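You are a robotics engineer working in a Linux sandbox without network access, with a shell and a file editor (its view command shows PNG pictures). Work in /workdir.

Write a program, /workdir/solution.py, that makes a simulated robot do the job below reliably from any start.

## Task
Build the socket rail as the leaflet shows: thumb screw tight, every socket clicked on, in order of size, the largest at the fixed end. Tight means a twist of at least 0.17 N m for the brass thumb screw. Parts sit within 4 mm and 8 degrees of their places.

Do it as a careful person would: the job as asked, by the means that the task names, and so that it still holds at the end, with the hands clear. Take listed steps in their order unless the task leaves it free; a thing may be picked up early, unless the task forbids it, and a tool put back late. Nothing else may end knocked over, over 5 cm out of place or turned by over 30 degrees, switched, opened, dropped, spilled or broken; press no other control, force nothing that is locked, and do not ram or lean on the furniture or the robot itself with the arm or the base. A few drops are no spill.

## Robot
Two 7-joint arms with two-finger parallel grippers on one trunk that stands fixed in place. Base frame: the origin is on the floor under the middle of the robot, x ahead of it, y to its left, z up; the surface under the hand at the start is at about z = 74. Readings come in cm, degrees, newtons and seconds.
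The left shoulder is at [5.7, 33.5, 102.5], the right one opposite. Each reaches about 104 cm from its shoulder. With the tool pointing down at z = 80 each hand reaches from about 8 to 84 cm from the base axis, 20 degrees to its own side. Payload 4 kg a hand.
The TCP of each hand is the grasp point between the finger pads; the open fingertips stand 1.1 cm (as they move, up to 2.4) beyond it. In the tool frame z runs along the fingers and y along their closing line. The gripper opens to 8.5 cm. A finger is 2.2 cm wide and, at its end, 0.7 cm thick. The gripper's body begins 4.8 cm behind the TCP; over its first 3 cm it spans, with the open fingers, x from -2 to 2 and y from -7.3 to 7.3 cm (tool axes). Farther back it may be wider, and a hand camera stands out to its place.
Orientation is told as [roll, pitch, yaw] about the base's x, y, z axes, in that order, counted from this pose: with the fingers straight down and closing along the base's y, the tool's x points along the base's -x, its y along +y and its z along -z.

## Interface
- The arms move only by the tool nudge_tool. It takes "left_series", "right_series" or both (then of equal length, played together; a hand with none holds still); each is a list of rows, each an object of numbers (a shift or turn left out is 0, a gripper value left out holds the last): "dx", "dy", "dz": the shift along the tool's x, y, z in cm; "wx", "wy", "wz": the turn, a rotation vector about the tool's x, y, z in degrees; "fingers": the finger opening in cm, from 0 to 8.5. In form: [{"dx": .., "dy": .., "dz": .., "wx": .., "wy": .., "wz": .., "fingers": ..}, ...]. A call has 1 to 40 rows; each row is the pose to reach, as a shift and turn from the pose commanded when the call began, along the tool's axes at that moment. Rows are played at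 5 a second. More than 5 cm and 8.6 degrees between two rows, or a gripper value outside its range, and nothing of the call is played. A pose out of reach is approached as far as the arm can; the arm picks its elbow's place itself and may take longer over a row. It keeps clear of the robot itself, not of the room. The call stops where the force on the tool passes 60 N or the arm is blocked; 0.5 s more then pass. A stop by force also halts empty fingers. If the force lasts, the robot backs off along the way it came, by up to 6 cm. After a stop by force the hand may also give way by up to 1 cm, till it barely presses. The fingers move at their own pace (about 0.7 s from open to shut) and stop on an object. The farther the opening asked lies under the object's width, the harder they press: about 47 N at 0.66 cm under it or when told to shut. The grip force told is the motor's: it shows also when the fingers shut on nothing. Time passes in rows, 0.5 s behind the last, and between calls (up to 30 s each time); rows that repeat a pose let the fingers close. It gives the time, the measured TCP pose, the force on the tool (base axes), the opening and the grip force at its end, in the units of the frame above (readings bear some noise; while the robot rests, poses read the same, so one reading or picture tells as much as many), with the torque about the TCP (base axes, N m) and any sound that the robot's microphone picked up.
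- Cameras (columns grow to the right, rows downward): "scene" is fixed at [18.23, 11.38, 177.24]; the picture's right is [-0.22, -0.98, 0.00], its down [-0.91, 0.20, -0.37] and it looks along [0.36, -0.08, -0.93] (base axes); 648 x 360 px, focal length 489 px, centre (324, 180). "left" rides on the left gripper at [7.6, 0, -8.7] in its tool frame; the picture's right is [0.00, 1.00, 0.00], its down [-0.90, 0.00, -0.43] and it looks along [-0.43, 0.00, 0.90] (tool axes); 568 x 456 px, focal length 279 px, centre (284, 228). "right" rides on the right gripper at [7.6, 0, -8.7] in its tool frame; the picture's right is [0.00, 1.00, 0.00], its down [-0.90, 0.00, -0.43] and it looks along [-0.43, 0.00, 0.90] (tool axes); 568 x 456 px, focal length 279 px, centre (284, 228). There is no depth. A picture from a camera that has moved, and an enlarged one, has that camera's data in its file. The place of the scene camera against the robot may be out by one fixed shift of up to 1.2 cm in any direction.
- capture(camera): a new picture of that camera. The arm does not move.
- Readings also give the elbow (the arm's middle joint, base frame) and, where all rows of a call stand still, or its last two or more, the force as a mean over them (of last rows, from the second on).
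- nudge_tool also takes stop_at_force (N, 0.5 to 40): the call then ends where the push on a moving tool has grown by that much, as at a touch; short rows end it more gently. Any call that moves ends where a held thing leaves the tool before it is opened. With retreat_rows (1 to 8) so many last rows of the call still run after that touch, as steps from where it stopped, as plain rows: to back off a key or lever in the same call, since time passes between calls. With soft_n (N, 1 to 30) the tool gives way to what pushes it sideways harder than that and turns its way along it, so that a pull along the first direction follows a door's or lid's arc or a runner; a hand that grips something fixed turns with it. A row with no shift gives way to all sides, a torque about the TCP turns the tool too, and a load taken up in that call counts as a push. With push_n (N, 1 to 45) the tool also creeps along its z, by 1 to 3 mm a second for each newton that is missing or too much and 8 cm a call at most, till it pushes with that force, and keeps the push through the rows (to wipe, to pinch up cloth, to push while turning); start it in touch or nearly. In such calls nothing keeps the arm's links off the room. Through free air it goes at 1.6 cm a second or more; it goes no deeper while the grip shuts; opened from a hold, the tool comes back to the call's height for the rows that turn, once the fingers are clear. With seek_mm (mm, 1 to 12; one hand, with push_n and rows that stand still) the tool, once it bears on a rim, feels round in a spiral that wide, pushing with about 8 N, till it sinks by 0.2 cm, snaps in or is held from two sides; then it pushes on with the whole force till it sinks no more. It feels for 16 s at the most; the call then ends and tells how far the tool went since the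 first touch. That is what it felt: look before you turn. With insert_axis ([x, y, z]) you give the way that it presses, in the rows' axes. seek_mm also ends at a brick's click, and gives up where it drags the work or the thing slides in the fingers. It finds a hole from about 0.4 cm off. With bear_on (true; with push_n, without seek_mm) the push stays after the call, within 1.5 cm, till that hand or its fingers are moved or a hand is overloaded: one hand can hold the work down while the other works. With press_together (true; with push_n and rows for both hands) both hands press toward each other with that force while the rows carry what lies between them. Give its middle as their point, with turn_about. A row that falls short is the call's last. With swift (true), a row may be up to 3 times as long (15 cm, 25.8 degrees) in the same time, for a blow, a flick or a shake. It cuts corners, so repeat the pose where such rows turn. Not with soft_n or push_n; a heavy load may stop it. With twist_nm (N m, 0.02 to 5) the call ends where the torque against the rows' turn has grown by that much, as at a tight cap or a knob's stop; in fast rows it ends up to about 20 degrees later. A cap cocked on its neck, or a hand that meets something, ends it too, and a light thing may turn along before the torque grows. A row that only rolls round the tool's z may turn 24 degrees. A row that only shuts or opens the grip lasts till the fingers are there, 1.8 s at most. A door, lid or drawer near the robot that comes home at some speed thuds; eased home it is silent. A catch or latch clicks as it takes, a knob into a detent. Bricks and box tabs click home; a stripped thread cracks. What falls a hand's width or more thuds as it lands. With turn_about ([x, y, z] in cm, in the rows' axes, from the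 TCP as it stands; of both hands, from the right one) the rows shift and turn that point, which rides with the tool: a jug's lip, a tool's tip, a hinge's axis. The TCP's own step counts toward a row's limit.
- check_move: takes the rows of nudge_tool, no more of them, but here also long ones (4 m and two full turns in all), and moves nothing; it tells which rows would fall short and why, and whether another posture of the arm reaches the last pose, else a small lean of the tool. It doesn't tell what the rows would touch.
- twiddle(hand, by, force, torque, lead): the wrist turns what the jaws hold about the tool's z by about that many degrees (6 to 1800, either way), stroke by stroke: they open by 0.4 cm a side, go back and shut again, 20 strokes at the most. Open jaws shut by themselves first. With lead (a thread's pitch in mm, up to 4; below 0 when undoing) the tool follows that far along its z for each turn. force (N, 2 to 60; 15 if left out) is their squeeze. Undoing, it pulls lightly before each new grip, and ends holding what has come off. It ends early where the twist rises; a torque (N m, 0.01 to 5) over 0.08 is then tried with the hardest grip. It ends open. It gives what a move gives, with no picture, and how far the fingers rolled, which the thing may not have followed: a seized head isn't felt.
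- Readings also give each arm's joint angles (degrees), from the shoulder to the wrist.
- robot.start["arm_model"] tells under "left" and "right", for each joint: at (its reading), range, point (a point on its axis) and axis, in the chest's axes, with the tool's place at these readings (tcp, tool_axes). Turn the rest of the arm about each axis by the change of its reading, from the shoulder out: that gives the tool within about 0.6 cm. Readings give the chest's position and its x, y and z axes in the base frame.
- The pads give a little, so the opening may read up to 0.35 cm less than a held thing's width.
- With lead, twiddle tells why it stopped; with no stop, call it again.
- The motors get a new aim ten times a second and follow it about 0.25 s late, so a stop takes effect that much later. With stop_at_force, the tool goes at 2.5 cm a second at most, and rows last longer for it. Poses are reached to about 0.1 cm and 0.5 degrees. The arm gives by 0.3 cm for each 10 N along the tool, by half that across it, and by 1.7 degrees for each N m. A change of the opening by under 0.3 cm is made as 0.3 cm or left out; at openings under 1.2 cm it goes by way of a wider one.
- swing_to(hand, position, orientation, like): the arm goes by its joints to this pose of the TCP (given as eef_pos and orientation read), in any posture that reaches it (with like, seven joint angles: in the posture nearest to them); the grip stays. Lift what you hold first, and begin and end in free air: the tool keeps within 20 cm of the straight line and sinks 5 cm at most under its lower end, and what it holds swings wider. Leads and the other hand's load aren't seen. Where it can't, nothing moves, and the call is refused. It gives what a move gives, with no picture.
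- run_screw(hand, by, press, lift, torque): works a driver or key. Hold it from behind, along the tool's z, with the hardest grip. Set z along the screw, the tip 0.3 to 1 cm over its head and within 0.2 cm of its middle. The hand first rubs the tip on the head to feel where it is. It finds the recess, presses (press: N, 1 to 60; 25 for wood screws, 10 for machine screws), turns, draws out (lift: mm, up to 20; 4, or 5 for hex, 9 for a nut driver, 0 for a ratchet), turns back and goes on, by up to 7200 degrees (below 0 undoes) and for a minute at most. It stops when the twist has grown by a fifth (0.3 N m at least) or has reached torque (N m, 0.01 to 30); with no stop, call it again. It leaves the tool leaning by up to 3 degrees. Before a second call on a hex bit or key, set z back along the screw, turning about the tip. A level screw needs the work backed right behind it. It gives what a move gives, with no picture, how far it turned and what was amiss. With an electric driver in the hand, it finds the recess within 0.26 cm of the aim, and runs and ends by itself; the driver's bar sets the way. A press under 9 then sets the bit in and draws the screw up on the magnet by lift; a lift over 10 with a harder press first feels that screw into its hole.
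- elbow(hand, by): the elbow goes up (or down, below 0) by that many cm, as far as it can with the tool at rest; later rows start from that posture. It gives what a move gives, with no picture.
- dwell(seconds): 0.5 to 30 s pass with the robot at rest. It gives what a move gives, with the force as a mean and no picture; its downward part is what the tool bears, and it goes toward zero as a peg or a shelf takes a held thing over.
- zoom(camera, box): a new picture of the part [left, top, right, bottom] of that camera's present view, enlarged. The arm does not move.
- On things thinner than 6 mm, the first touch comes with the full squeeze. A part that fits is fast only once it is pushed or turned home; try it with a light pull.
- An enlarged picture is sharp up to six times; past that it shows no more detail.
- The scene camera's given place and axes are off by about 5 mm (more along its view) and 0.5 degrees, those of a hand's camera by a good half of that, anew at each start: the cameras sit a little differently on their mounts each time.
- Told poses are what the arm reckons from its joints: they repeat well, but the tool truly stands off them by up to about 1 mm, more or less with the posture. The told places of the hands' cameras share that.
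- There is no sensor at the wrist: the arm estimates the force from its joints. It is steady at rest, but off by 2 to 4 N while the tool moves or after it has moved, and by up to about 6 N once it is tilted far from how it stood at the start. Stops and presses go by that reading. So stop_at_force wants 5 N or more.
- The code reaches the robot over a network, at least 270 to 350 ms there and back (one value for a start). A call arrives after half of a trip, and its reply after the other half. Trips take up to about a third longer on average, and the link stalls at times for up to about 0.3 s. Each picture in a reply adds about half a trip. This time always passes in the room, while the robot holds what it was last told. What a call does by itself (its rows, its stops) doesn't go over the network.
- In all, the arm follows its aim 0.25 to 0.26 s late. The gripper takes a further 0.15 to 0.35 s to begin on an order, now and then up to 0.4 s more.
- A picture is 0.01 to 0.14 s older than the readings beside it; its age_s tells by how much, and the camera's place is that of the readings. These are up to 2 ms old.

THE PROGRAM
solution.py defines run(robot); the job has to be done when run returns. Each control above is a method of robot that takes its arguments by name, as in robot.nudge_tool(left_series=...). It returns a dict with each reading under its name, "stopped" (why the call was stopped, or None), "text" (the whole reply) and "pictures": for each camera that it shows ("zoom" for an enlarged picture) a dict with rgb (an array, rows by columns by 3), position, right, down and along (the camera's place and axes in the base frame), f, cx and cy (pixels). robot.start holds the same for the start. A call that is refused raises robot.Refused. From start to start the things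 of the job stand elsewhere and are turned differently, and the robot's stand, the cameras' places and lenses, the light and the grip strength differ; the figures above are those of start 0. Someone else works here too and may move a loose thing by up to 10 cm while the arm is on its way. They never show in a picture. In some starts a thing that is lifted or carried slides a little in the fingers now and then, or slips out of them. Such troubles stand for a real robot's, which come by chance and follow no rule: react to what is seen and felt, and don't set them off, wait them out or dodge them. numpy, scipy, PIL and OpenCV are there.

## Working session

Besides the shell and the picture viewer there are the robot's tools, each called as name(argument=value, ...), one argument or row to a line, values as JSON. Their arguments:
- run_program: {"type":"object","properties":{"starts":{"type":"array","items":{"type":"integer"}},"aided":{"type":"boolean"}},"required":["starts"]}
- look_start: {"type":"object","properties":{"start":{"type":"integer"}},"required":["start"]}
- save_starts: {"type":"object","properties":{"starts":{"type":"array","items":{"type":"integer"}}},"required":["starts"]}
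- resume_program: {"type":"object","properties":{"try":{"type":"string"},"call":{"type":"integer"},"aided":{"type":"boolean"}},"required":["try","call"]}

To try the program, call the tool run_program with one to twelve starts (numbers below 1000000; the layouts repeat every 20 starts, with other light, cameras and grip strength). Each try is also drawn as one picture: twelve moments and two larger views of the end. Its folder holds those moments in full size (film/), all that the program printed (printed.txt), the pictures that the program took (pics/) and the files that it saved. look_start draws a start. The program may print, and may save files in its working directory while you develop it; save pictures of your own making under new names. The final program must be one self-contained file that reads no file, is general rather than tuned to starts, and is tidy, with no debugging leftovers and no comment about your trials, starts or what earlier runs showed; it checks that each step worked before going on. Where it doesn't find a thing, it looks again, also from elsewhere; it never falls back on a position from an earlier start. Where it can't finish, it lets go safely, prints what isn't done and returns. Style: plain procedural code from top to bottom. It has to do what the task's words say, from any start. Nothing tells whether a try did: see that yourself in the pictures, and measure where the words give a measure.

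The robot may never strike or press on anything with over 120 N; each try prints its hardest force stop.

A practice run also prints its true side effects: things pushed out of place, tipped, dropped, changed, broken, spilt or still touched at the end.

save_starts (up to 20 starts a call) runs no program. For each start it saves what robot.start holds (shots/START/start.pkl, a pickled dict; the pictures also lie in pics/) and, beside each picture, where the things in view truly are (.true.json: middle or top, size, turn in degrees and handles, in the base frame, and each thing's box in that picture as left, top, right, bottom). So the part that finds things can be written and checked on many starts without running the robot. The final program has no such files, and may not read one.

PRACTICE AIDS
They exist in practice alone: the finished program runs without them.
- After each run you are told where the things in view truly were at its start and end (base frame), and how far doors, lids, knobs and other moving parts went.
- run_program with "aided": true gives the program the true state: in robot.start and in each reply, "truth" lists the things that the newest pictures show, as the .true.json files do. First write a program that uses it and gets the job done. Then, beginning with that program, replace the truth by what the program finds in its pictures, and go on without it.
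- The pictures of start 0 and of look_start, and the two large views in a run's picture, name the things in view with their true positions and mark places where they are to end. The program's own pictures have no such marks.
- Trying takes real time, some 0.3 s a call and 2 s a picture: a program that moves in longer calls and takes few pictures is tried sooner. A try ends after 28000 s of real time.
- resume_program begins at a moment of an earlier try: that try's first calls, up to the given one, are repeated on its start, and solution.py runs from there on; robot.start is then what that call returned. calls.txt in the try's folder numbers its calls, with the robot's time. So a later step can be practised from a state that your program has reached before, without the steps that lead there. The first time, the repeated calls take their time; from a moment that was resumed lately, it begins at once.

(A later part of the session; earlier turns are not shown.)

run_program(
  starts=[47,48,49,53,54,55,56,57,58,43,46,41],
)

```text
start 47: the program ran to its end; ended at 2150 s after 963 calls; force stops 0; side effects: none; picture: runs/016_start47/film.png
truly, at the start (base frame, cm): red rail clip middle [75.4, -2.0, 76.4], turned -92.0 degrees; red rail clip middle [66.9, -15.8, 76.4], turned -15.0 degrees; red rail clip middle [81.5, -29.8, 76.4], turned 24.0 degrees; red rail clip middle [65.6, -30.8, 76.4], turned 11.0 degrees; red rail clip middle [65.6, 3.0, 76.4], turned 36.0 degrees; red rail clip middle [79.0, -13.2, 76.4], turned 105.0 degrees; red rail clip middle [67.7, -38.6, 76.4], turned -143.0 degrees; red rail clip middle [80.1, -40.1, 76.1], turned 113.0 degrees; black rail stop middle [47.8, -26.3, 75.4], turned 98.0 degrees; twenty-four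 millimetre impact socket middle [68.7, 21.4, 77.1], turned -1.0 degrees; twenty-two millimetre impact socket middle [74.3, 10.8, 77.1], turned -93.0 degrees; twenty-one millimetre impact socket middle [72.5, 32.2, 76.7], turned -133.0 degrees; nineteen millimetre impact socket middle [67.2, 15.1, 77.1], turned -90.0 degrees; seventeen millimetre impact socket middle [71.0, 42.4, 75.3], turned 50.0 degrees; fifteen millimetre impact socket middle [73.8, 15.1, 77.1], turned -90.0 degrees; thirteen millimetre impact socket middle [69.1, 9.4, 76.4], turned 25.0 degrees
truly, at the end (base frame, cm): red rail clip middle [59.2, -5.0, 77.1], turned -90.0 degrees; red rail clip middle [59.2, 14.2, 77.1], turned 90.0 degrees; red rail clip middle [59.2, -12.6, 77.1], turned 89.0 degrees; red rail clip middle [59.2, -8.8, 77.1], turned 90.0 degrees; black rail stop middle [59.2, -15.9, 77.0], turned -91.0 degrees; twenty-four millimetre impact socket middle [59.2, 14.2, 79.0], turned -88.0 degrees; twenty-two millimetre impact socket middle [59.2, 10.3, 79.0], turned -87.0 degrees; twenty-one millimetre impact socket middle [59.2, 6.5, 79.0], turned -180.0 degrees; nineteen millimetre impact socket middle [59.2, 2.7, 79.0], turned -179.0 degrees; seventeen millimetre impact socket middle [59.2, -1.2, 79.0], turned -90.0 degrees; fifteen millimetre impact socket middle [59.2, -5.0, 79.0], turned -178.0 degrees; thirteen millimetre impact socket middle [59.2, -8.8, 79.0], turned 88.0 degrees; ten millimetre impact socket middle [59.2, -12.6, 79.0], turned -93.0 degrees; brass thumb screw middle [59.2, -15.9, 77.7], turned 99.0 degrees
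stop: the right arm has no clear way
socket 24: the socket 24 slipped out of the fingers
socket 13: the socket 13 slipped out of the fingers
The socket rail is built.
calls 963 views 158 cpu 32 {'swing_to': [232.0, 574.0, 840.0], 'zoom': [150.0, 102.0, 0.0], 'capture': [8.0, 6.0, 0.0], 'nudge_tool': [462.0, 1088.0, 966.0], 'nudge_tool+push': [106.0, 670.0, 213.0], 'twiddle': [3.0, 263.0, 131.0], 'dwell': [2.0, 3.0, 4.0]}

start 48: the program ran to its end; ended at 2126 s after 976 calls; force stops 1, the hardest at 60 N; side effects: none; picture: runs/016_start48/film.png
truly, at the start (base frame, cm): red rail clip middle [65.4, -9.0, 76.4], turned -118.0 degrees; red rail clip middle [64.6, -20.9, 76.4], turned 176.0 degrees; red rail clip middle [80.7, -28.1, 76.4], turned -117.0 degrees; red rail clip middle [70.4, -32.7, 76.4], turned 171.0 degrees; red rail clip middle [72.9, -3.8, 76.4], turned 95.0 degrees; red rail clip middle [78.4, -18.8, 76.4], turned -51.0 degrees; red rail clip middle [65.6, -38.8, 76.4], turned -150.0 degrees; red rail clip middle [82.2, -36.3, 76.4], turned -156.0 degrees; black rail stop middle [51.7, -12.2, 76.3], turned 156.0 degrees; twenty-four millimetre impact socket middle [64.2, 23.4, 77.1], turned -157.0 degrees; twenty-two millimetre impact socket middle [71.5, 6.9, 77.1], turned 78.0 degrees; twenty-one millimetre impact socket middle [72.6, 26.6, 76.7], turned -32.0 degrees; nineteen millimetre impact socket middle [65.3, 15.3, 76.6], turned 76.0 degrees; seventeen millimetre impact socket middle [67.2, 28.3, 77.1], turned -90.0 degrees; fifteen millimetre impact socket middle [77.8, 15.5, 76.4], turned 122.0 degrees; thirteen millimetre impact socket middle [65.8, 9.5, 76.4], turned 46.0 degrees
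truly, at the end (base frame, cm): red rail clip middle [59.3, 2.8, 77.1], turned -90.0 degrees; red rail clip middle [59.3, 10.4, 77.1], turned 91.0 degrees; red rail clip middle [59.2, -8.7, 77.1], turned -90.0 degrees; red rail clip middle [59.3, 14.2, 77.1], turned -89.0 degrees; red rail clip middle [59.2, -4.8, 77.1], turned 90.0 degrees; red rail clip middle [59.2, -12.5, 77.1], turned -90.0 degrees; red rail clip middle [59.3, 6.6, 77.1], turned -90.0 degrees; red rail clip middle [59.2, -1.0, 77.1], turned -90.0 degrees; black rail stop middle [59.3, -15.8, 77.0], turned 90.0 degrees; twenty-four millimetre impact socket middle [59.3, 14.2, 79.0], turned 94.0 degrees; twenty-two millimetre impact socket middle [59.3, 10.4, 79.0], turned 1.0 degrees; twenty-one millimetre impact socket middle [59.3, 6.6, 79.0], turned -177.0 degrees; nineteen millimetre impact socket middle [59.3, 2.8, 79.0], turned 91.0 degrees; seventeen millimetre impact socket middle [59.2, -1.0, 79.0], turned -177.0 degrees; fifteen millimetre impact socket middle [59.2, -4.8, 79.0], turned 1.0 degrees; thirteen millimetre impact socket middle [59.2, -8.7, 79.0], turned -90.0 degrees
clip: the fingers closed to 0.0 cm on the clip
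The socket rail is built.
calls 976 views 162 cpu 34 {'swing_to': [247.0, 594.0, 871.0], 'zoom': [146.0, 110.0, 0.0], 'capture': [16.0, 12.0, 0.0], 'nudge_tool': [454.0, 1074.0, 919.0], 'nudge_tool+push': [110.0, 697.0, 205.0], 'twiddle': [3.0, 275.0, 131.0]}

start 49: the program ran to its end; ended at 2040 s after 911 calls; force stops 0; side effects: none; picture: runs/016_start49/film.png
truly, at the start (base frame, cm): red rail clip middle [61.5, -5.9, 76.4], turned 81.0 degrees; red rail clip middle [74.6, -5.1, 76.4], turned -177.0 degrees; red rail clip middle [73.9, -34.7, 76.4], turned -144.0 degrees; red rail clip middle [62.6, -37.2, 76.4], turned 67.0 degrees; red rail clip middle [69.5, 1.9, 76.4], turned 157.0 degrees; red rail clip middle [67.6, -25.0, 76.4], turned 20.0 degrees; red rail clip middle [73.8, -26.8, 76.4], turned -8.0 degrees; red rail clip middle [60.4, -27.7, 76.4], turned 28.0 degrees; black rail stop middle [57.1, -35.3, 76.3], turned -151.0 degrees; twenty-four millimetre impact socket middle [62.2, 21.7, 77.1], turned -90.0 degrees; twenty-two millimetre impact socket middle [72.1, 10.6, 77.1], turned 173.0 degrees; twenty-one millimetre impact socket middle [68.0, 37.9, 75.6], turned 51.0 degrees; nineteen millimetre impact socket middle [60.5, 15.6, 76.6], turned 147.0 degrees; seventeen millimetre impact socket middle [60.0, 29.2, 76.5], turned 93.0 degrees; fifteen millimetre impact socket middle [68.8, 15.1, 77.1], turned -90.0 degrees; thirteen millimetre impact socket middle [58.8, 9.4, 76.4], turned 67.0 degrees
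truly, at the end (base frame, cm): red rail clip middle [54.3, 2.7, 77.1], turned 90.0 degrees; red rail clip middle [54.2, -12.6, 77.1], turned 90.0 degrees; red rail clip middle [54.2, -8.8, 77.1], turned 90.0 degrees; black rail stop middle [54.2, -15.9, 77.0], turned -90.0 degrees; twenty-four millimetre impact socket middle [54.2, 14.2, 79.0], turned -180.0 degrees; twenty-two millimetre impact socket middle [54.2, 10.4, 79.0], turned -88.0 degrees; twenty-one millimetre impact socket middle [54.2, 6.6, 79.0], turned -177.0 degrees; nineteen millimetre impact socket middle [54.3, 2.7, 79.0], turned 3.0 degrees; seventeen millimetre impact socket middle [54.2, -1.1, 79.0], turned 92.0 degrees; fifteen millimetre impact socket middle [54.2, -4.9, 79.0], turned -179.0 degrees; thirteen millimetre impact socket middle [54.2, -8.8, 79.0], turned 91.0 degrees; ten millimetre impact socket middle [54.2, -12.6, 79.0], turned -89.0 degrees; brass thumb screw middle [54.2, -15.9, 77.7], turned -93.0 degrees
screw: the screw is not where it was
The socket rail is built.
calls 911 views 149 cpu 30 {'swing_to': [221.0, 539.0, 780.0], 'zoom': [141.0, 96.0, 0.0], 'capture': [8.0, 9.0, 0.0], 'nudge_tool': [431.0, 1060.0, 908.0], 'nudge_tool+push': [107.0, 670.0, 217.0], 'twiddle': [3.0, 269.0, 135.0]}

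start 53: the program ran to its end; ended at 2738 s after 1223 calls; force stops 0; side effects: none; picture: runs/016_start53/film.png
truly, at the start (base frame, cm): red rail clip middle [71.3, -1.8, 76.4], turned -179.0 degrees; red rail clip middle [62.2, -14.7, 76.4], turned -134.0 degrees; red rail clip middle [66.5, -30.7, 76.4], turned 27.0 degrees; red rail clip middle [74.1, -28.6, 76.4], turned 27.0 degrees; red rail clip middle [66.0, -5.6, 76.4], turned -15.0 degrees; red rail clip middle [69.9, -18.3, 76.4], turned 26.0 degrees; red rail clip middle [61.6, -36.1, 76.4], turned -90.0 degrees; red rail clip middle [67.7, -40.8, 75.2], turned -174.0 degrees; black rail stop middle [55.0, -26.9, 76.3], turned 177.0 degrees; twenty-four millimetre impact socket middle [63.6, 24.4, 77.1], turned 47.0 degrees; twenty-two millimetre impact socket middle [70.9, 7.2, 77.1], turned 42.0 degrees; twenty-one millimetre impact socket middle [73.2, 31.7, 76.7], turned 90.0 degrees; nineteen millimetre impact socket middle [60.4, 16.1, 76.6], turned 1.0 degrees; seventeen millimetre impact socket middle [59.4, 31.8, 76.5], turned -92.0 degrees; fifteen millimetre impact socket middle [67.6, 17.2, 76.4], turned -130.0 degrees; thirteen millimetre impact socket middle [61.1, 4.0, 76.4], turned 142.0 degrees
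truly, at the end (base frame, cm): red rail clip middle [54.2, -12.7, 77.1], turned 90.0 degrees; red rail clip middle [54.2, 6.5, 77.1], turned -90.0 degrees; red rail clip middle [54.2, 10.3, 77.1], turned 90.0 degrees; red rail clip middle [54.2, -4.9, 77.1], turned 90.0 degrees; red rail clip middle [54.2, 2.7, 77.1], turned -90.0 degrees; red rail clip middle [54.2, -8.8, 77.1], turned 90.0 degrees; red rail clip middle [54.2, -1.1, 77.1], turned -90.0 degrees; red rail clip middle [54.2, 14.1, 77.1], turned -90.0 degrees; black rail stop middle [54.2, -16.0, 77.0], turned -90.0 degrees; twenty-four millimetre impact socket middle [54.2, 14.1, 79.0], turned -2.0 degrees; twenty-two millimetre impact socket middle [54.2, 10.3, 79.0], turned 0.0 degrees; twenty-one millimetre impact socket middle [54.2, 6.5, 79.0], turned 178.0 degrees; nineteen millimetre impact socket middle [54.2, 2.6, 79.0], turned 91.0 degrees; seventeen millimetre impact socket middle [54.2, -1.2, 79.0], turned 89.0 degrees; fifteen millimetre impact socket middle [54.2, -4.9, 79.0], turned 2.0 degrees; thirteen millimetre impact socket middle [54.2, -8.8, 79.0], turned -1.0 degrees
clip: the clip slipped out of the fingers
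screw: the screw slipped out of the fingers
screw: the screw is not to be found
socket 21: something is in the way of the socket 21
socket 19: the socket 19 slipped out of the fingers
The socket rail is built.
calls 1223 views 251 cpu 52 {'swing_to': [370.0, 899.0, 1362.0], 'zoom': [209.0, 133.0, 0.0], 'capture': [42.0, 29.0, 0.0], 'nudge_tool': [485.0, 1084.0, 1023.0], 'dwell': [3.0, 6.0, 5.0], 'nudge_tool+push': [111.0, 656.0, 221.0], 'twiddle': [3.0, 258.0, 131.0]}

start 54: the program ran to its end; ended at 2179 s after 963 calls; force stops 0; side effects: none; picture: runs/016_start54/film.png
truly, at the start (base frame, cm): red rail clip middle [65.1, -1.6, 76.4], turned 149.0 degrees; red rail clip middle [68.9, 3.8, 76.4], turned -180.0 degrees; red rail clip middle [62.3, -33.3, 76.4], turned -90.0 degrees; red rail clip middle [74.8, -22.5, 76.4], turned -86.0 degrees; red rail clip middle [63.2, -9.3, 76.4], turned 111.0 degrees; red rail clip middle [71.5, -14.6, 76.4], turned -8.0 degrees; red rail clip middle [60.4, -27.5, 76.4], turned 48.0 degrees; red rail clip middle [68.4, -22.0, 76.4], turned -8.0 degrees; black rail stop middle [42.3, -15.8, 75.1], turned 21.0 degrees; twenty-four millimetre impact socket middle [62.2, 26.7, 77.1], turned -90.0 degrees; twenty-two millimetre impact socket middle [71.3, 8.6, 77.1], turned 9.0 degrees; twenty-one millimetre impact socket middle [69.2, 36.3, 76.7], turned -24.0 degrees; nineteen millimetre impact socket middle [59.6, 17.8, 76.6], turned 83.0 degrees; seventeen millimetre impact socket middle [61.9, 37.2, 76.5], turned -31.0 degrees; fifteen millimetre impact socket middle [70.0, 14.4, 76.4], turned 10.0 degrees; thirteen millimetre impact socket middle [63.1, 9.2, 76.4], turned 42.0 degrees
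truly, at the end (base frame, cm): red rail clip middle [54.2, 11.5, 77.1], turned 90.0 degrees; red rail clip middle [54.2, -3.9, 77.1], turned 90.0 degrees; red rail clip middle [54.2, -7.7, 77.1], turned -90.0 degrees; red rail clip middle [54.2, 7.6, 77.1], turned 90.0 degrees; black rail stop middle [54.2, -11.0, 77.0], turned 90.0 degrees; twenty-four millimetre impact socket middle [54.4, 19.1, 79.0], turned -177.0 degrees; twenty-two millimetre impact socket middle [54.3, 15.3, 79.0], turned 93.0 degrees; twenty-one millimetre impact socket middle [54.2, 11.5, 79.0], turned 89.0 degrees; nineteen millimetre impact socket middle [54.2, 7.6, 79.0], turned 3.0 degrees; seventeen millimetre impact socket middle [54.2, 3.8, 79.0], turned 178.0 degrees; fifteen millimetre impact socket middle [54.2, 0.0, 79.0], turned 90.0 degrees; thirteen millimetre impact socket middle [54.2, -3.9, 79.0], turned -1.0 degrees; ten millimetre impact socket middle [54.2, -7.7, 79.0], turned 92.0 degrees; brass thumb screw middle [54.3, -10.9, 77.7], turned -57.0 degrees
clip: the clip slipped out of the fingers
clip: the clip slipped out of the fingers
The socket rail is built.
calls 963 views 154 cpu 31 {'swing_to': [229.0, 582.0, 852.0], 'zoom': [146.0, 94.0, 0.0], 'capture': [8.0, 6.0, 0.0], 'nudge_tool': [451.0, 971.0, 952.0], 'dwell': [2.0, 5.0, 4.0], 'nudge_tool+push': [124.0, 751.0, 244.0], 'twiddle': [3.0, 271.0, 131.0]}

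start 55: the program ran to its end; ended at 2028 s after 917 calls; force stops 1, the hardest at 60 N; side effects: none; picture: runs/016_start55/film.png
truly, at the start (base frame, cm): red rail clip middle [64.5, -15.9, 76.4], turned -78.0 degrees; red rail clip middle [76.9, -7.8, 76.4], turned 160.0 degrees; red rail clip middle [64.0, -26.3, 76.4], turned 13.0 degrees; red rail clip middle [70.0, -36.7, 76.4], turned -101.0 degrees; red rail clip middle [78.7, -16.7, 76.4], turned -3.0 degrees; red rail clip middle [67.5, -3.6, 76.4], turned -134.0 degrees; red rail clip middle [82.5, -29.7, 76.4], turned 121.0 degrees; red rail clip middle [77.0, -33.8, 76.4], turned 65.0 degrees; black rail stop middle [47.8, -20.0, 75.1], turned -7.0 degrees; twenty-four millimetre impact socket middle [66.1, 25.5, 77.1], turned -54.0 degrees; twenty-two millimetre impact socket middle [75.3, 5.8, 77.1], turned -33.0 degrees; twenty-one millimetre impact socket middle [74.5, 27.2, 76.7], turned -84.0 degrees; nineteen millimetre impact socket middle [68.5, 13.5, 76.6], turned 36.0 degrees; seventeen millimetre impact socket middle [70.1, 34.3, 76.0], turned 107.0 degrees; fifteen millimetre impact socket middle [73.8, 15.1, 77.1], turned -90.0 degrees; thirteen millimetre impact socket middle [63.5, 5.5, 76.4], turned 88.0 degrees
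truly, at the end (base frame, cm): red rail clip middle [59.2, -1.2, 77.1], turned -90.0 degrees; red rail clip middle [59.2, -8.8, 77.1], turned 90.0 degrees; red rail clip middle [59.2, 2.6, 77.1], turned -90.0 degrees; red rail clip middle [59.2, -5.0, 77.1], turned -90.0 degrees; red rail clip middle [59.2, 10.2, 77.1], turned -90.0 degrees; red rail clip middle [59.3, -12.6, 77.1], turned 90.0 degrees; red rail clip middle [59.2, 6.4, 77.1], turned 90.0 degrees; black rail stop middle [59.2, -16.0, 77.0], turned -90.0 degrees; twenty-four millimetre impact socket middle [59.2, 14.0, 79.0], turned -177.0 degrees; twenty-two millimetre impact socket middle [59.2, 10.2, 79.0], turned 0.0 degrees; twenty-one millimetre impact socket middle [59.2, 6.4, 79.0], turned 90.0 degrees; nineteen millimetre impact socket middle [59.2, 2.6, 79.0], turned 0.0 degrees; seventeen millimetre impact socket middle [59.2, -1.2, 79.1], turned 93.0 degrees; fifteen millimetre impact socket middle [59.2, -5.0, 79.0], turned -180.0 degrees; thirteen millimetre impact socket middle [59.2, -8.8, 79.0], turned 2.0 degrees; ten millimetre impact socket middle [59.3, -12.6, 79.0], turned -87.0 degrees
The socket rail is built.
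calls 917 views 151 cpu 31 {'swing_to': [216.0, 554.0, 781.0], 'zoom': [143.0, 93.0, 0.0], 'capture': [8.0, 5.0, 0.0], 'nudge_tool': [455.0, 980.0, 932.0], 'nudge_tool+push': [92.0, 588.0, 183.0], 'twiddle': [3.0, 270.0, 132.0]}

start 56: the program ran to its end; ended at 1911 s after 872 calls; force stops 0; side effects: none; picture: runs/016_start56/film.png
truly, at the start (base frame, cm): red rail clip middle [73.0, -4.6, 76.4], turned -71.0 degrees; red rail clip middle [74.6, -21.4, 76.4], turned 75.0 degrees; red rail clip middle [62.7, -39.1, 76.4], turned 36.0 degrees; red rail clip middle [60.5, 1.8, 76.4], turned 42.0 degrees; red rail clip middle [63.3, -4.9, 76.4], turned 0.0 degrees; red rail clip middle [75.8, -33.2, 76.4], turned 144.0 degrees; red rail clip middle [69.7, -26.5, 76.4], turned -106.0 degrees; black rail stop middle [52.6, -25.1, 76.3], turned -169.0 degrees; twenty-four millimetre impact socket middle [59.7, 22.9, 77.1], turned 13.0 degrees; twenty-two millimetre impact socket middle [73.1, 10.6, 77.1], turned 107.0 degrees; twenty-one millimetre impact socket middle [72.5, 34.4, 76.1], turned 102.0 degrees; nineteen millimetre impact socket middle [62.2, 15.1, 77.1], turned -90.0 degrees; seventeen millimetre impact socket middle [66.4, 31.3, 76.5], turned 90.0 degrees; fifteen millimetre impact socket middle [68.8, 15.1, 77.1], turned -90.0 degrees; thirteen millimetre impact socket middle [63.6, 10.6, 76.4], turned 144.0 degrees; ten millimetre impact socket middle [68.8, 21.7, 77.1], turned -90.0 degrees
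truly, at the end (base frame, cm): red rail clip middle [54.2, -8.8, 77.1], turned 90.0 degrees; red rail clip middle [54.2, -12.7, 77.1], turned 90.0 degrees; red rail clip middle [54.2, -5.0, 77.1], turned 90.0 degrees; red rail clip middle [54.2, 2.6, 77.1], turned 90.0 degrees; red rail clip middle [54.2, 14.1, 77.1], turned 90.0 degrees; red rail clip middle [54.2, 10.3, 77.1], turned -90.0 degrees; red rail clip middle [54.2, 6.4, 77.1], turned 90.0 degrees; red rail clip middle [54.3, -1.2, 77.1], turned -91.0 degrees; black rail stop middle [54.2, -15.9, 77.0], turned -90.0 degrees; twenty-four millimetre impact socket middle [54.2, 14.1, 79.0], turned -88.0 degrees; twenty-two millimetre impact socket middle [54.2, 10.3, 79.0], turned -178.0 degrees; twenty-one millimetre impact socket middle [54.2, 6.4, 79.0], turned 93.0 degrees; nineteen millimetre impact socket middle [54.2, 2.6, 79.0], turned -178.0 degrees; seventeen millimetre impact socket middle [54.3, -1.2, 79.1], turned 87.0 degrees; fifteen millimetre impact socket middle [54.2, -5.0, 79.0], turned -179.0 degrees; thirteen millimetre impact socket middle [54.2, -8.8, 79.0], turned 2.0 degrees
socket 13: the socket 13 slipped out of the fingers
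The socket rail is built.
calls 872 views 141 cpu 30 {'swing_to': [201.0, 478.0, 695.0], 'zoom': [133.0, 96.0, 0.0], 'capture': [8.0, 9.0, 0.0], 'nudge_tool': [420.0, 1011.0, 873.0], 'nudge_tool+push': [106.0, 646.0, 211.0], 'twiddle': [3.0, 269.0, 132.0], 'dwell': [1.0, 1.0, 2.0]}

start 57: the program ran to its end; ended at 2011 s after 937 calls; force stops 0; side effects: none; picture: runs/016_start57/film.png
truly, at the start (base frame, cm): red rail clip middle [74.6, 8.9, 76.4], turned 83.0 degrees; red rail clip middle [68.4, 1.8, 76.4], turned -116.0 degrees; red rail clip middle [67.5, -25.9, 76.4], turned -69.0 degrees; red rail clip middle [58.7, -35.5, 76.0], turned 130.0 degrees; red rail clip middle [59.9, -13.6, 76.4], turned 80.0 degrees; red rail clip middle [64.6, -19.7, 76.4], turned 132.0 degrees; red rail clip middle [74.4, -26.7, 76.4], turned -84.0 degrees; red rail clip middle [67.3, -35.5, 75.7], turned 0.0 degrees; black rail stop middle [49.8, -18.6, 76.3], turned -113.0 degrees; twenty-four millimetre impact socket middle [62.2, 26.7, 77.1], turned -90.0 degrees; twenty-two millimetre impact socket middle [71.5, 14.3, 77.1], turned -79.0 degrees; twenty-one millimetre impact socket middle [69.6, 37.0, 76.7], turned -45.0 degrees; nineteen millimetre impact socket middle [59.7, 19.0, 76.6], turned 130.0 degrees; seventeen millimetre impact socket middle [60.2, 37.6, 76.5], turned 77.0 degrees; fifteen millimetre impact socket middle [64.5, 19.3, 76.4], turned -72.0 degrees; thirteen millimetre impact socket middle [61.7, 10.8, 76.4], turned -104.0 degrees
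truly, at the end (base frame, cm): red rail clip middle [54.2, -7.6, 77.1], turned 90.0 degrees; red rail clip middle [54.3, 19.2, 77.1], turned -90.0 degrees; red rail clip middle [54.2, 0.2, 77.1], turned -90.0 degrees; red rail clip middle [54.2, -3.6, 77.1], turned 90.0 degrees; black rail stop middle [54.2, -10.8, 77.0], turned -90.0 degrees; twenty-four millimetre impact socket middle [54.3, 19.2, 79.0], turned 178.0 degrees; twenty-two millimetre impact socket middle [54.2, 15.4, 79.0], turned -2.0 degrees; twenty-one millimetre impact socket middle [54.2, 11.6, 79.0], turned 88.0 degrees; nineteen millimetre impact socket middle [54.2, 7.8, 79.0], turned 89.0 degrees; seventeen millimetre impact socket middle [54.2, 4.0, 79.0], turned 88.0 degrees; fifteen millimetre impact socket middle [54.2, 0.2, 79.0], turned 2.0 degrees; thirteen millimetre impact socket middle [54.2, -3.6, 79.0], turned 3.0 degrees; ten millimetre impact socket middle [54.2, -7.6, 79.0], turned 93.0 degrees; brass thumb screw middle [54.2, -10.9, 77.7], turned 99.0 degrees
The socket rail is built.
calls 937 views 146 cpu 30 {'swing_to': [213.0, 497.0, 724.0], 'zoom': [138.0, 99.0, 0.0], 'capture': [8.0, 6.0, 0.0], 'nudge_tool': [449.0, 1041.0, 913.0], 'nudge_tool+push': [126.0, 722.0, 244.0], 'twiddle': [3.0, 256.0, 129.0]}

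start 58: the program ran to its end; ended at 2172 s after 954 calls; force stops 0; side effects: none; picture: runs/016_start58/film.png
truly, at the start (base frame, cm): red rail clip middle [65.2, -11.3, 76.4], turned -63.0 degrees; red rail clip middle [72.2, 3.1, 76.4], turned -171.0 degrees; red rail clip middle [69.7, -17.9, 76.4], turned -135.0 degrees; red rail clip middle [68.0, -27.6, 76.4], turned 122.0 degrees; red rail clip middle [78.3, 16.1, 76.4], turned -178.0 degrees; red rail clip middle [68.6, -2.6, 76.4], turned 12.0 degrees; red rail clip middle [78.8, -28.0, 76.4], turned -119.0 degrees; red rail clip middle [84.1, -19.1, 75.9], turned 6.0 degrees; black rail stop middle [62.1, -22.2, 76.3], turned -127.0 degrees; twenty-four millimetre impact socket middle [67.2, 31.7, 77.1], turned -90.0 degrees; twenty-two millimetre impact socket middle [78.2, 22.9, 77.1], turned 92.0 degrees; twenty-one millimetre impact socket middle [76.1, 38.0, 76.7], turned 173.0 degrees; nineteen millimetre impact socket middle [68.5, 26.6, 76.6], turned -40.0 degrees; seventeen millimetre impact socket middle [67.2, 38.3, 77.1], turned -90.0 degrees; fifteen millimetre impact socket middle [73.8, 25.1, 77.1], turned -90.0 degrees; thirteen millimetre impact socket middle [69.2, 15.7, 76.4], turned -180.0 degrees
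truly, at the end (base frame, cm): red rail clip middle [59.2, 12.8, 77.1], turned -91.0 degrees; red rail clip middle [59.2, 9.0, 77.1], turned 90.0 degrees; red rail clip middle [59.2, 20.4, 77.1], turned -90.0 degrees; red rail clip middle [59.2, 16.6, 77.1], turned 90.0 degrees; red rail clip middle [59.2, 1.3, 77.1], turned 90.0 degrees; red rail clip middle [59.2, 24.2, 77.1], turned 90.0 degrees; red rail clip middle [59.2, 5.2, 77.1], turned -90.0 degrees; red rail clip middle [59.2, -2.5, 77.1], turned 90.0 degrees; black rail stop middle [59.2, -5.9, 77.0], turned -90.0 degrees; twenty-four millimetre impact socket middle [59.2, 24.2, 79.0], turned -177.0 degrees; twenty-two millimetre impact socket middle [59.2, 20.4, 79.0], turned -88.0 degrees; twenty-one millimetre impact socket middle [59.2, 16.6, 79.0], turned 93.0 degrees; nineteen millimetre impact socket middle [59.2, 12.8, 79.0], turned 88.0 degrees; seventeen millimetre impact socket middle [59.2, 9.0, 79.0], turned 178.0 degrees; fifteen millimetre impact socket middle [59.2, 5.2, 79.0], turned 178.0 degrees; thirteen millimetre impact socket middle [59.2, 1.3, 79.0], turned 2.0 degrees
screw: swing_to was refused: it found no way there; nothing moved
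The socket rail is built.
calls 954 views 153 cpu 31 {'swing_to': [238.0, 577.0, 850.0], 'zoom': [145.0, 112.0, 0.0], 'capture': [8.0, 7.0, 0.0], 'nudge_tool': [476.0, 1120.0, 1015.0], 'nudge_tool+push': [84.0, 556.0, 176.0], 'twiddle': [3.0, 269.0, 131.0]}

start 43: the program ran to its end; ended at 2120 s after 973 calls; force stops 0; side effects: none; picture: runs/016_start43/film.png
truly, at the start (base frame, cm): red rail clip middle [66.3, -19.9, 76.4], turned 120.0 degrees; red rail clip middle [70.9, -29.2, 76.4], turned 61.0 degrees; red rail clip middle [64.5, -39.5, 76.4], turned -55.0 degrees; red rail clip middle [74.6, -38.9, 76.4], turned -166.0 degrees; red rail clip middle [63.3, -7.8, 76.4], turned -15.0 degrees; red rail clip middle [73.3, -8.5, 76.4], turned 31.0 degrees; red rail clip middle [58.7, -38.3, 76.4], turned -77.0 degrees; red rail clip middle [58.8, -44.1, 76.4], turned 124.0 degrees; black rail stop middle [42.7, -15.7, 75.4], turned 72.0 degrees; twenty-four millimetre impact socket middle [62.2, 16.7, 77.1], turned -90.0 degrees; twenty-two millimetre impact socket middle [65.3, 2.5, 77.1], turned -26.0 degrees; twenty-one millimetre impact socket middle [72.1, 25.6, 76.7], turned -9.0 degrees; nineteen millimetre impact socket middle [59.3, 10.8, 76.6], turned 38.0 degrees; seventeen millimetre impact socket middle [63.3, 26.9, 76.5], turned -38.0 degrees; fifteen millimetre impact socket middle [68.8, 10.1, 77.1], turned -90.0 degrees; thirteen millimetre impact socket middle [58.6, 4.8, 76.4], turned 0.0 degrees
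truly, at the end (base frame, cm): red rail clip middle [54.2, -10.0, 77.1], turned 90.0 degrees; red rail clip middle [54.2, -6.2, 77.1], turned 90.0 degrees; red rail clip middle [54.2, 5.4, 77.1], turned -90.0 degrees; red rail clip middle [54.2, -17.7, 77.1], turned 90.0 degrees; red rail clip middle [54.2, -13.8, 77.1], turned -90.0 degrees; black rail stop middle [54.3, -20.9, 77.0], turned 90.0 degrees; twenty-four millimetre impact socket middle [54.2, 9.2, 79.0], turned -179.0 degrees; twenty-two millimetre impact socket middle [54.2, 5.4, 79.0], turned -88.0 degrees; twenty-one millimetre impact socket middle [54.2, 1.6, 79.0], turned 93.0 degrees; nineteen millimetre impact socket middle [54.3, -2.4, 79.0], turned 3.0 degrees; seventeen millimetre impact socket middle [54.2, -6.2, 79.0], turned -91.0 degrees; fifteen millimetre impact socket middle [54.2, -10.0, 79.0], turned 3.0 degrees; thirteen millimetre impact socket middle [54.2, -13.8, 79.0], turned -92.0 degrees; ten millimetre impact socket middle [54.2, -17.7, 79.0], turned 1.0 degrees; brass thumb screw middle [54.3, -20.9, 77.7], turned 56.0 degrees
The socket rail is built.
calls 973 views 152 cpu 33 {'swing_to': [225.0, 560.0, 798.0], 'zoom': [144.0, 100.0, 0.0], 'capture': [8.0, 6.0, 0.0], 'nudge_tool': [462.0, 1089.0, 936.0], 'nudge_tool+push': [131.0, 815.0, 254.0], 'twiddle': [3.0, 270.0, 132.0]}

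start 46: the program ran to its end; ended at 2325 s after 1031 calls; force stops 0; side effects: none; picture: runs/016_start46/film.png
truly, at the start (base frame, cm): red rail clip middle [65.9, -8.8, 76.4], turned 149.0 degrees; red rail clip middle [76.3, -15.0, 76.4], turned 158.0 degrees; red rail clip middle [69.9, -46.4, 75.7], turned -90.0 degrees; red rail clip middle [64.2, -39.0, 76.4], turned 101.0 degrees; red rail clip middle [77.7, -5.2, 76.4], turned 24.0 degrees; red rail clip middle [69.6, -20.0, 76.4], turned -35.0 degrees; red rail clip middle [75.6, -34.3, 76.4], turned 7.0 degrees; red rail clip middle [84.2, -40.5, 75.9], turned 0.0 degrees; black rail stop middle [48.3, -34.5, 75.1], turned -55.0 degrees; twenty-four millimetre impact socket middle [67.2, 16.7, 77.1], turned -90.0 degrees; twenty-two millimetre impact socket middle [76.0, 0.4, 77.1], turned 151.0 degrees; twenty-one millimetre impact socket middle [73.2, 36.7, 75.6], turned -118.0 degrees; nineteen millimetre impact socket middle [63.9, 7.6, 76.6], turned -83.0 degrees; seventeen millimetre impact socket middle [64.2, 22.6, 76.5], turned 10.0 degrees; fifteen millimetre impact socket middle [75.9, 9.8, 76.4], turned -55.0 degrees; thirteen millimetre impact socket middle [67.2, 3.5, 77.1], turned -90.0 degrees
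truly, at the end (base frame, cm): red rail clip middle [59.3, 1.6, 77.1], turned 90.0 degrees; red rail clip middle [59.3, -10.0, 77.1], turned 90.0 degrees; red rail clip middle [59.2, -6.0, 77.1], turned -90.0 degrees; red rail clip middle [59.2, -2.2, 77.1], turned 90.0 degrees; red rail clip middle [59.2, -13.8, 77.1], turned -90.0 degrees; red rail clip middle [59.3, -17.6, 77.1], turned 91.0 degrees; black rail stop middle [59.3, -20.9, 77.0], turned -89.0 degrees; twenty-four millimetre impact socket middle [59.3, 9.2, 79.0], turned -179.0 degrees; twenty-two millimetre impact socket middle [59.2, 5.4, 79.0], turned -178.0 degrees; twenty-one millimetre impact socket middle [59.3, 1.6, 79.0], turned 2.0 degrees; nineteen millimetre impact socket middle [59.2, -2.2, 79.0], turned 92.0 degrees; seventeen millimetre impact socket middle [59.2, -6.0, 79.0], turned 89.0 degrees; fifteen millimetre impact socket middle [59.3, -10.0, 79.0], turned -89.0 degrees; thirteen millimetre impact socket middle [59.2, -13.8, 79.0], turned 2.0 degrees; ten millimetre impact socket middle [59.3, -17.6, 79.0], turned -89.0 degrees; brass thumb screw middle [59.3, -20.9, 77.7], turned -121.0 degrees
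clip: the clip is not where it was
The socket rail is built.
calls 1031 views 163 cpu 33 {'swing_to': [250.0, 648.0, 937.0], 'zoom': [155.0, 108.0, 0.0], 'capture': [8.0, 6.0, 0.0], 'nudge_tool': [482.0, 1055.0, 997.0], 'nudge_tool+push': [133.0, 855.0, 262.0], 'twiddle': [3.0, 258.0, 130.0]}

start 41: the program ran to its end; ended at 2477 s after 1161 calls; force stops 0; side effects: none; picture: runs/016_start41/film.png
truly, at the start (base frame, cm): red rail clip middle [68.3, 3.9, 76.4], turned 177.0 degrees; red rail clip middle [64.8, -10.6, 76.4], turned 42.0 degrees; red rail clip middle [74.9, -28.0, 76.4], turned 25.0 degrees; red rail clip middle [76.4, -37.8, 76.4], turned 48.0 degrees; red rail clip middle [74.4, -18.5, 76.4], turned -140.0 degrees; red rail clip middle [64.0, -3.5, 76.4], turned -159.0 degrees; red rail clip middle [60.7, -40.1, 76.1], turned 74.0 degrees; red rail clip middle [65.7, -33.5, 76.4], turned 66.0 degrees; black rail stop middle [44.4, -25.8, 75.8], turned -127.0 degrees; twenty-four millimetre impact socket middle [64.0, 21.7, 77.1], turned 99.0 degrees; twenty-two millimetre impact socket middle [68.8, 8.5, 77.1], turned -90.0 degrees; twenty-one millimetre impact socket middle [67.9, 34.9, 75.5], turned 104.0 degrees; nineteen millimetre impact socket middle [59.9, 14.5, 76.6], turned -87.0 degrees; seventeen millimetre impact socket middle [61.2, 32.0, 76.5], turned -170.0 degrees; fifteen millimetre impact socket middle [71.8, 15.3, 76.4], turned 36.0 degrees; thirteen millimetre impact socket middle [62.2, 5.8, 76.4], turned 147.0 degrees
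truly, at the end (base frame, cm): red rail clip middle [54.2, -8.8, 77.1], turned 90.0 degrees; red rail clip middle [54.3, 10.3, 77.1], turned 90.0 degrees; red rail clip middle [54.2, -4.9, 77.1], turned 90.0 degrees; red rail clip middle [54.3, 6.5, 77.1], turned 90.0 degrees; red rail clip middle [54.2, -12.7, 77.1], turned -90.0 degrees; red rail clip middle [54.3, 14.2, 77.1], turned -90.0 degrees; red rail clip middle [54.3, -1.1, 77.1], turned 90.0 degrees; red rail clip middle [54.3, 2.7, 77.1], turned 90.0 degrees; black rail stop middle [54.2, -15.9, 77.0], turned -90.0 degrees; twenty-four millimetre impact socket middle [54.3, 14.2, 79.0], turned 3.0 degrees; twenty-two millimetre impact socket middle [54.3, 10.3, 79.0], turned -179.0 degrees; twenty-one millimetre impact socket middle [54.3, 6.5, 79.0], turned 93.0 degrees; nineteen millimetre impact socket middle [54.3, 2.8, 79.0], turned 92.0 degrees; seventeen millimetre impact socket middle [54.3, -1.1, 79.0], turned 93.0 degrees; fifteen millimetre impact socket middle [54.2, -4.9, 79.0], turned 1.0 degrees; thirteen millimetre impact socket middle [54.2, -8.8, 79.0], turned -1.0 degrees
screw: the screw is not where it was
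socket 22: the socket 22 does not drop over its stud
socket 22: the socket 22 slipped out of the fingers
socket 10: the socket 10 slipped out of the fingers
The socket rail is built.
calls 1161 views 186 cpu 38 {'swing_to': [275.0, 686.0, 965.0], 'zoom': [170.0, 128.0, 0.0], 'capture': [16.0, 11.0, 0.0], 'nudge_tool': [513.0, 1101.0, 1045.0], 'nudge_tool+push': [182.0, 972.0, 336.0], 'twiddle': [3.0, 233.0, 131.0], 'dwell': [2.0, 3.0, 4.0]}
```

```bash
cd /workdir && cp -r src bak/src_d && grep -n "passed\|60 N\|force on the tool [^c]" runs/016_start48/trace.txt runs/016_start55/trace.txt | cut -c1-260; ls runs/016_start48 runs/016_start48/film | head -40
```

```text
runs/016_start48/trace.txt:829:  #685 nudge l {'push_n': 35} [59.22  6.54 83.32] [-0.3  0.4 89.7] F [-2.   1.   3.6] Mz 0.09 w 1.63 heard: snap stopped in row 5 (left hand): the force on the tool passed its limit at 60 N (the readings are from after the 
runs/016_start55/trace.txt:1152:  #913 nudge r {'push_n': 40} [ 59.35 -12.67  83.33] [  0.8   0.2 -90. ] F [-3.2  1.5  4.5] Mz 0.12 w 1.12 heard: snap stopped in row 3 (right hand): the force on the tool passed its limit at 60 N (the readings are from after th
runs/016_start48:
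calls.txt
film
film.png
log.pkl
pics
printed.txt
solution.py
trace.txt

runs/016_start48/film:
00_0s.png
01_56s.png
02_112s.png
03_184s.png
04_293s.png
05_462s.png
06_749s.png
07_924s.png
08_1160s.png
09_1436s.png
10_1772s.png
11_2126s.png
```

View /workdir/runs/016_start48/film.png

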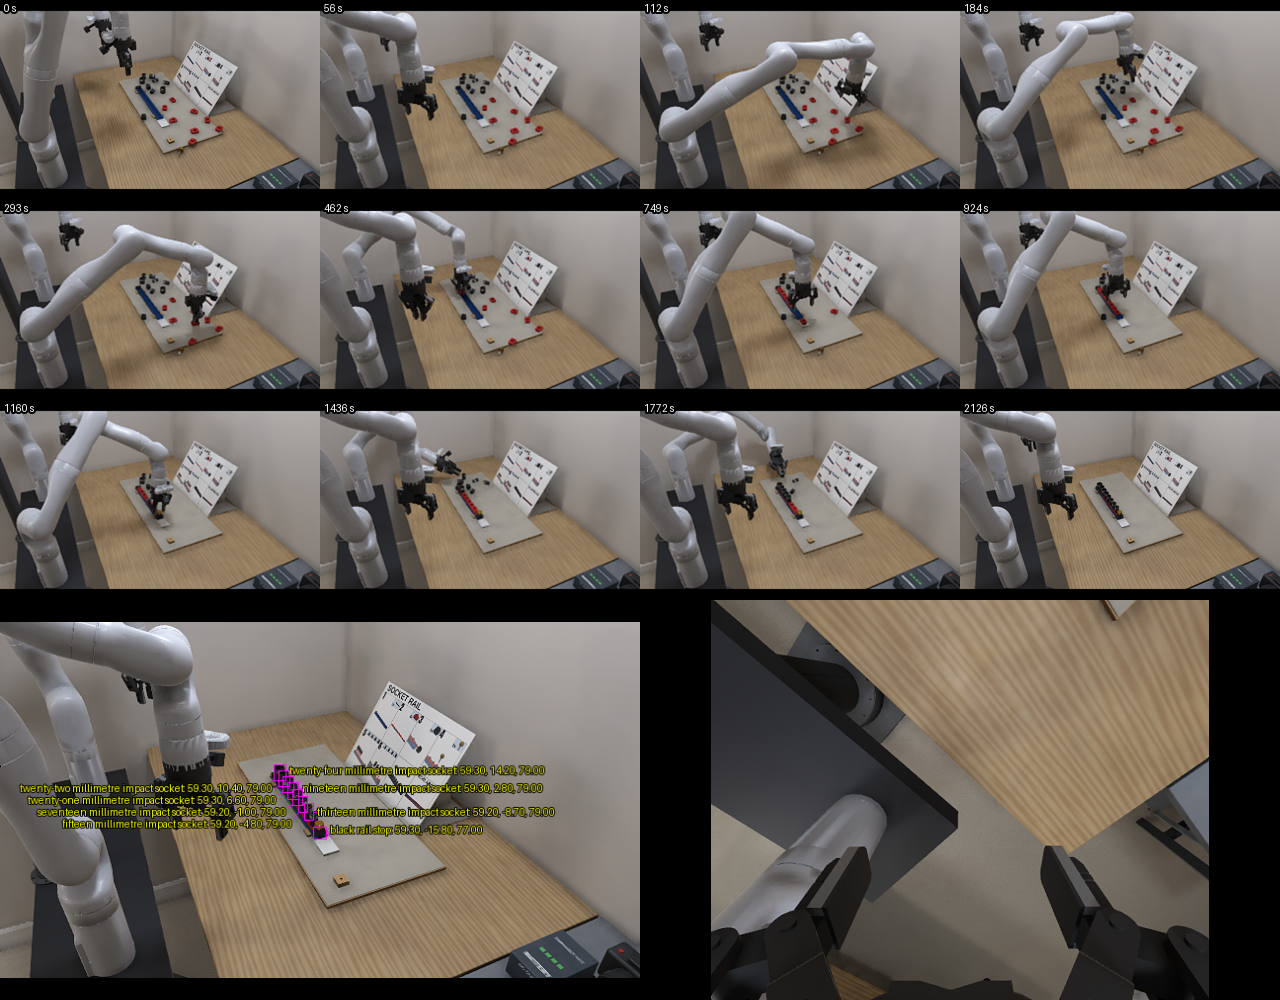

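```bash
cd /workdir && for r in 47 48 49 53 54 55 56 57 58 43 46 41; do echo "== $r"; grep -n "SETBACK\|!!" runs/016_start$r/trace.txt | awk -F: '!s[$2]++' | grep -v "^[0-9]*: \?!!.*slipped" | cut -c1-330; done
```

```text
== 47
507:   !! the right arm has no clear way
508:  !! the right arm has no clear way
509: !! the right arm has no clear way
615: #496 SETBACK the socket 24 slipped out of the fingers {} [10.6 55.7  0.1 56.3  0.2 68.3  4.4] [ -7.9 -11.5   0.6 121.5   0.   69.9  53.4]
1042:   #824 SETBACK the socket 13 slipped out of the fingers {} [45.8 50.1  0.4 78.7 20.8 74.9 34.7] [ -7.8 -11.5   0.7 121.5   0.   69.9  53.4]
1044:   #824 SETBACK the socket 13 slipped out of the fingers {'position': array([45.5,  7.9, 82.9]), 'like': array([45.9, 50.2,  0.6, 78.7, 20.7, 74.7, 34.8])} [45.8 50.1  0.4 78.7 20.8 74.9 34.7] [ -7.8 -11.5   0.7 121.5   0.   69.9  53.4]
1045:   !! the socket 13 slipped out of the fingers
1046:  !! the socket 13 slipped out of the fingers
== 48
463:  !! the fingers closed to 0.0 cm on the clip
464: !! the fingers closed to 0.0 cm on the clip
== 49
528:   !! the screw is not where it was
529:  !! the screw is not where it was
530: !! the screw is not where it was
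== 53
374: #315 SETBACK the clip slipped out of the fingers {} [ -8.1 -11.5   0.5 121.5   0.   69.8  53.6] [   4.3   63.5    2.1   40.8   -1.9   75.6 -155.5]
580: #469 SETBACK the screw slipped out of the fingers {} [ -8.  -11.5   0.5 121.5   0.   69.8  53.5] [  0.1  38.9  -3.6  97.7 -20.4  40.3  87.2]
582: #469 SETBACK the screw slipped out of the fingers {'position': array([ 55. , -15.7,  86.4]), 'like': array([ 18.3,  61.4,   0. ,  43.1,  -1.7, 105.4,  -3.3])} [ -8.  -11.5   0.5 121.5   0.   69.8  53.5] [  0.1  38.9  -3.6  97.7 -20.4  40.3  87.2]
683: !! the screw is not to be found
908:   !! something is in the way of the socket 21
909:  !! something is in the way of the socket 21
910: !! something is in the way of the socket 21
997:  #894 SETBACK the socket 19 slipped out of the fingers {} [ 17.3  49.2   1.   75.2  -1.4  56.4 -17. ] [ -7.4 -11.5   0.6 121.4   0.3  70.   52.6]
1001:  !! the socket 19 slipped out of the fingers
== 54
306:  #275 SETBACK the clip slipped out of the fingers {} [ -7.5 -11.5   0.8 121.5   0.1  69.8  53.6] [19.3 42.7 -0.7 90.8  0.6 46.4 70.1]
310:  !! the clip slipped out of the fingers
443:  #364 SETBACK the clip slipped out of the fingers {} [ -7.5 -11.5   0.8 121.5   0.1  69.8  53.5] [ 7.4 55.4 -2.7 38.   2.1 79.  85.3]
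445:  #364 SETBACK the clip slipped out of the fingers {'position': array([ 74.9, -22.9,  99.2]), 'like': array([ 7.9, 50.7, -1.5, 38.5,  1.4, 80.2, 85.6])} [ -7.5 -11.5   0.8 121.5   0.1  69.8  53.5] [ 7.4 55.4 -2.7 38.   2.1 79.  85.3]
== 55
== 56
924:  #737 SETBACK the socket 13 slipped out of the fingers {} [ -5.8 -11.3   2.  121.5   0.5  70.   52.8] [50.  68.4 -0.8 39.5 32.5 72.5 84.1]
928:  !! the socket 13 slipped out of the fingers
== 57
== 58
607: #500 SETBACK swing_to was refused: it found no way there; nothing moved {'position': array([57.6, -9.8, 86. ]), 'like': array([ 12.2,  35.4,  -0.1, 121.5,  53. , -27.6, 124.5])} [ -7.6 -11.4   0.6 121.5   0.2  69.9  53.3] [-12.   38.7  -1.7 140.7  32.5 -45.9 -20.1]
608: !! swing_to was refused: it found no way there; nothing moved
== 43
== 46
328:  !! the clip is not where it was
329: !! the clip is not where it was
== 41
525:   !! the screw is not where it was
526:  !! the screw is not where it was
527: !! the screw is not where it was
743:  !! the socket 22 does not drop over its stud
744: !! the socket 22 does not drop over its stud
771: #622 SETBACK the socket 22 slipped out of the fingers {} [11.6 45.  -0.1 79.3  0.  55.7  3.3] [ -7.1 -11.4   1.4 121.4   0.1  70.   53.2]
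1339:   #1076 SETBACK the socket 10 slipped out of the fingers {} [  1.5  37.5  -0.1 109.7 -33.1  52.2 -36.4] [ -6.7 -11.7   1.5 121.5   0.3  69.9  53.1]
1341:   #1076 SETBACK the socket 10 slipped out of the fingers {'position': array([41. , 18.4, 82.4]), 'like': array([  1.4,  36. ,   0. , 109. , -32.4,  55.1, -37.8])} [  1.5  37.5  -0.1 109.7 -33.1  52.2 -36.4] [ -6.7 -11.7   1.5 121.5   0.3  69.9  53.1]
1342:   !! the socket 10 slipped out of the fingers
1343:  !! the socket 10 slipped out of the fingers
```

```bash
cd /workdir && for r in 47 48 49 53 54 55 56 57 58 43 46 41; do echo "== $r $(grep -c 'heard: snap' runs/016_start$r/trace.txt) snaps: $(grep 'heard: snap' runs/016_start$r/trace.txt | sed 's/.*nudge \(.\) {[^:]*: \([0-9]*\)}.*\[ *[-0-9.]* *[-0-9.]* *\([0-9.]*\) *\] \[.*/\1\2@\3/' | tr '\n' ' ')"; grep -o "heard: [a-z ,]*" runs/016_start$r/trace.txt | grep -v snap | sort | uniq -c | tr '\n' ' '; echo; done; grep -n twidd runs/016_start48/trace.txt | cut -c1-400
```

```text
== 47 8 snaps: l20@83.28 l25@83.29 l30@83.3 l20@83.32 l25@83.31 l30@83.31 r20@83.33 r20@83.32 

== 48 8 snaps: l35@83.27 l25@83.3 l35@83.32 l25@83.32 l30@83.34 l30@83.32 r30@83.3 r20@83.3 

== 49 8 snaps: l20@83.32 l25@83.32 l40@83.32 l25@83.34 l30@83.35 l30@83.37 r30@83.28 r30@83.25 

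== 53 8 snaps: l25@83.27 l30@83.31 l20@83.3 l20@83.32 l25@83.3 l20@83.33 r30@83.32 r30@83.32 

== 54 8 snaps: l15@83.26 l30@83.29 l30@83.3 l30@83.29 l30@83.3 l20@83.29 l30@83.3 r30@83.32 

== 55 8 snaps: l30@83.26 l20@83.27 l30@83.27 l30@83.27 l20@83.36 l20@83.31 r25@83.32 r40@83.33 

== 56 8 snaps: l25@83.18 l25@83.21 l35@83.21 l30@83.2 l15@83.29 l20@83.21 r30@83.33 r30@83.32 

== 57 8 snaps: l20@83.31 l25@83.25 l30@83.27 l25@83.27 l25@83.27 l25@83.27 l20@83.26 r20@83.32 

== 58 8 snaps: l25@83.28 l30@83.28 l35@83.26 l20@83.3 l35@83.28 l30@83.28 l25@83.3 l30@83.3 

== 43 8 snaps: l30@83.25 l25@83.26 l40@83.27 l25@83.3 r30@83.32 r35@83.31 r30@83.32 r25@83.3 

== 46 8 snaps: l25@83.27 l25@83.25 l20@83.3 l25@83.29 l20@83.28 r20@83.3 r45@83.3 r20@83.34 

== 41 8 snaps: l30@83.31 l30@83.33 l30@83.35 l25@83.35 l20@83.33 l25@83.4 r25@83.39 r25@83.32 

617: #514 twidd r  [ 59.14 -15.78  81.41] [-0.3 -0.4 89.5] F [-1.2 -0.3 -1.5] Mz -0.19 w 3.6 fingers rolled: 900.0
618: #515 twidd r  [ 59.22 -15.89  81.3 ] [ -0.4  -0.1 137.3] F [-1.4 -0.7 -0.8] Mz -0.1 w 3.64 fingers rolled: 540.0 stopped: the twist at the wrist rose to the torque asked for
619: #516 twidd r  [ 59.23 -15.91  81.32] [ -0.3  -0.1 135.3] F [-0.5  0.4 -0.3] Mz -0.09 w 3.71 fingers rolled: 1.0 stopped: the twist at the wrist rose to the torque asked for
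```

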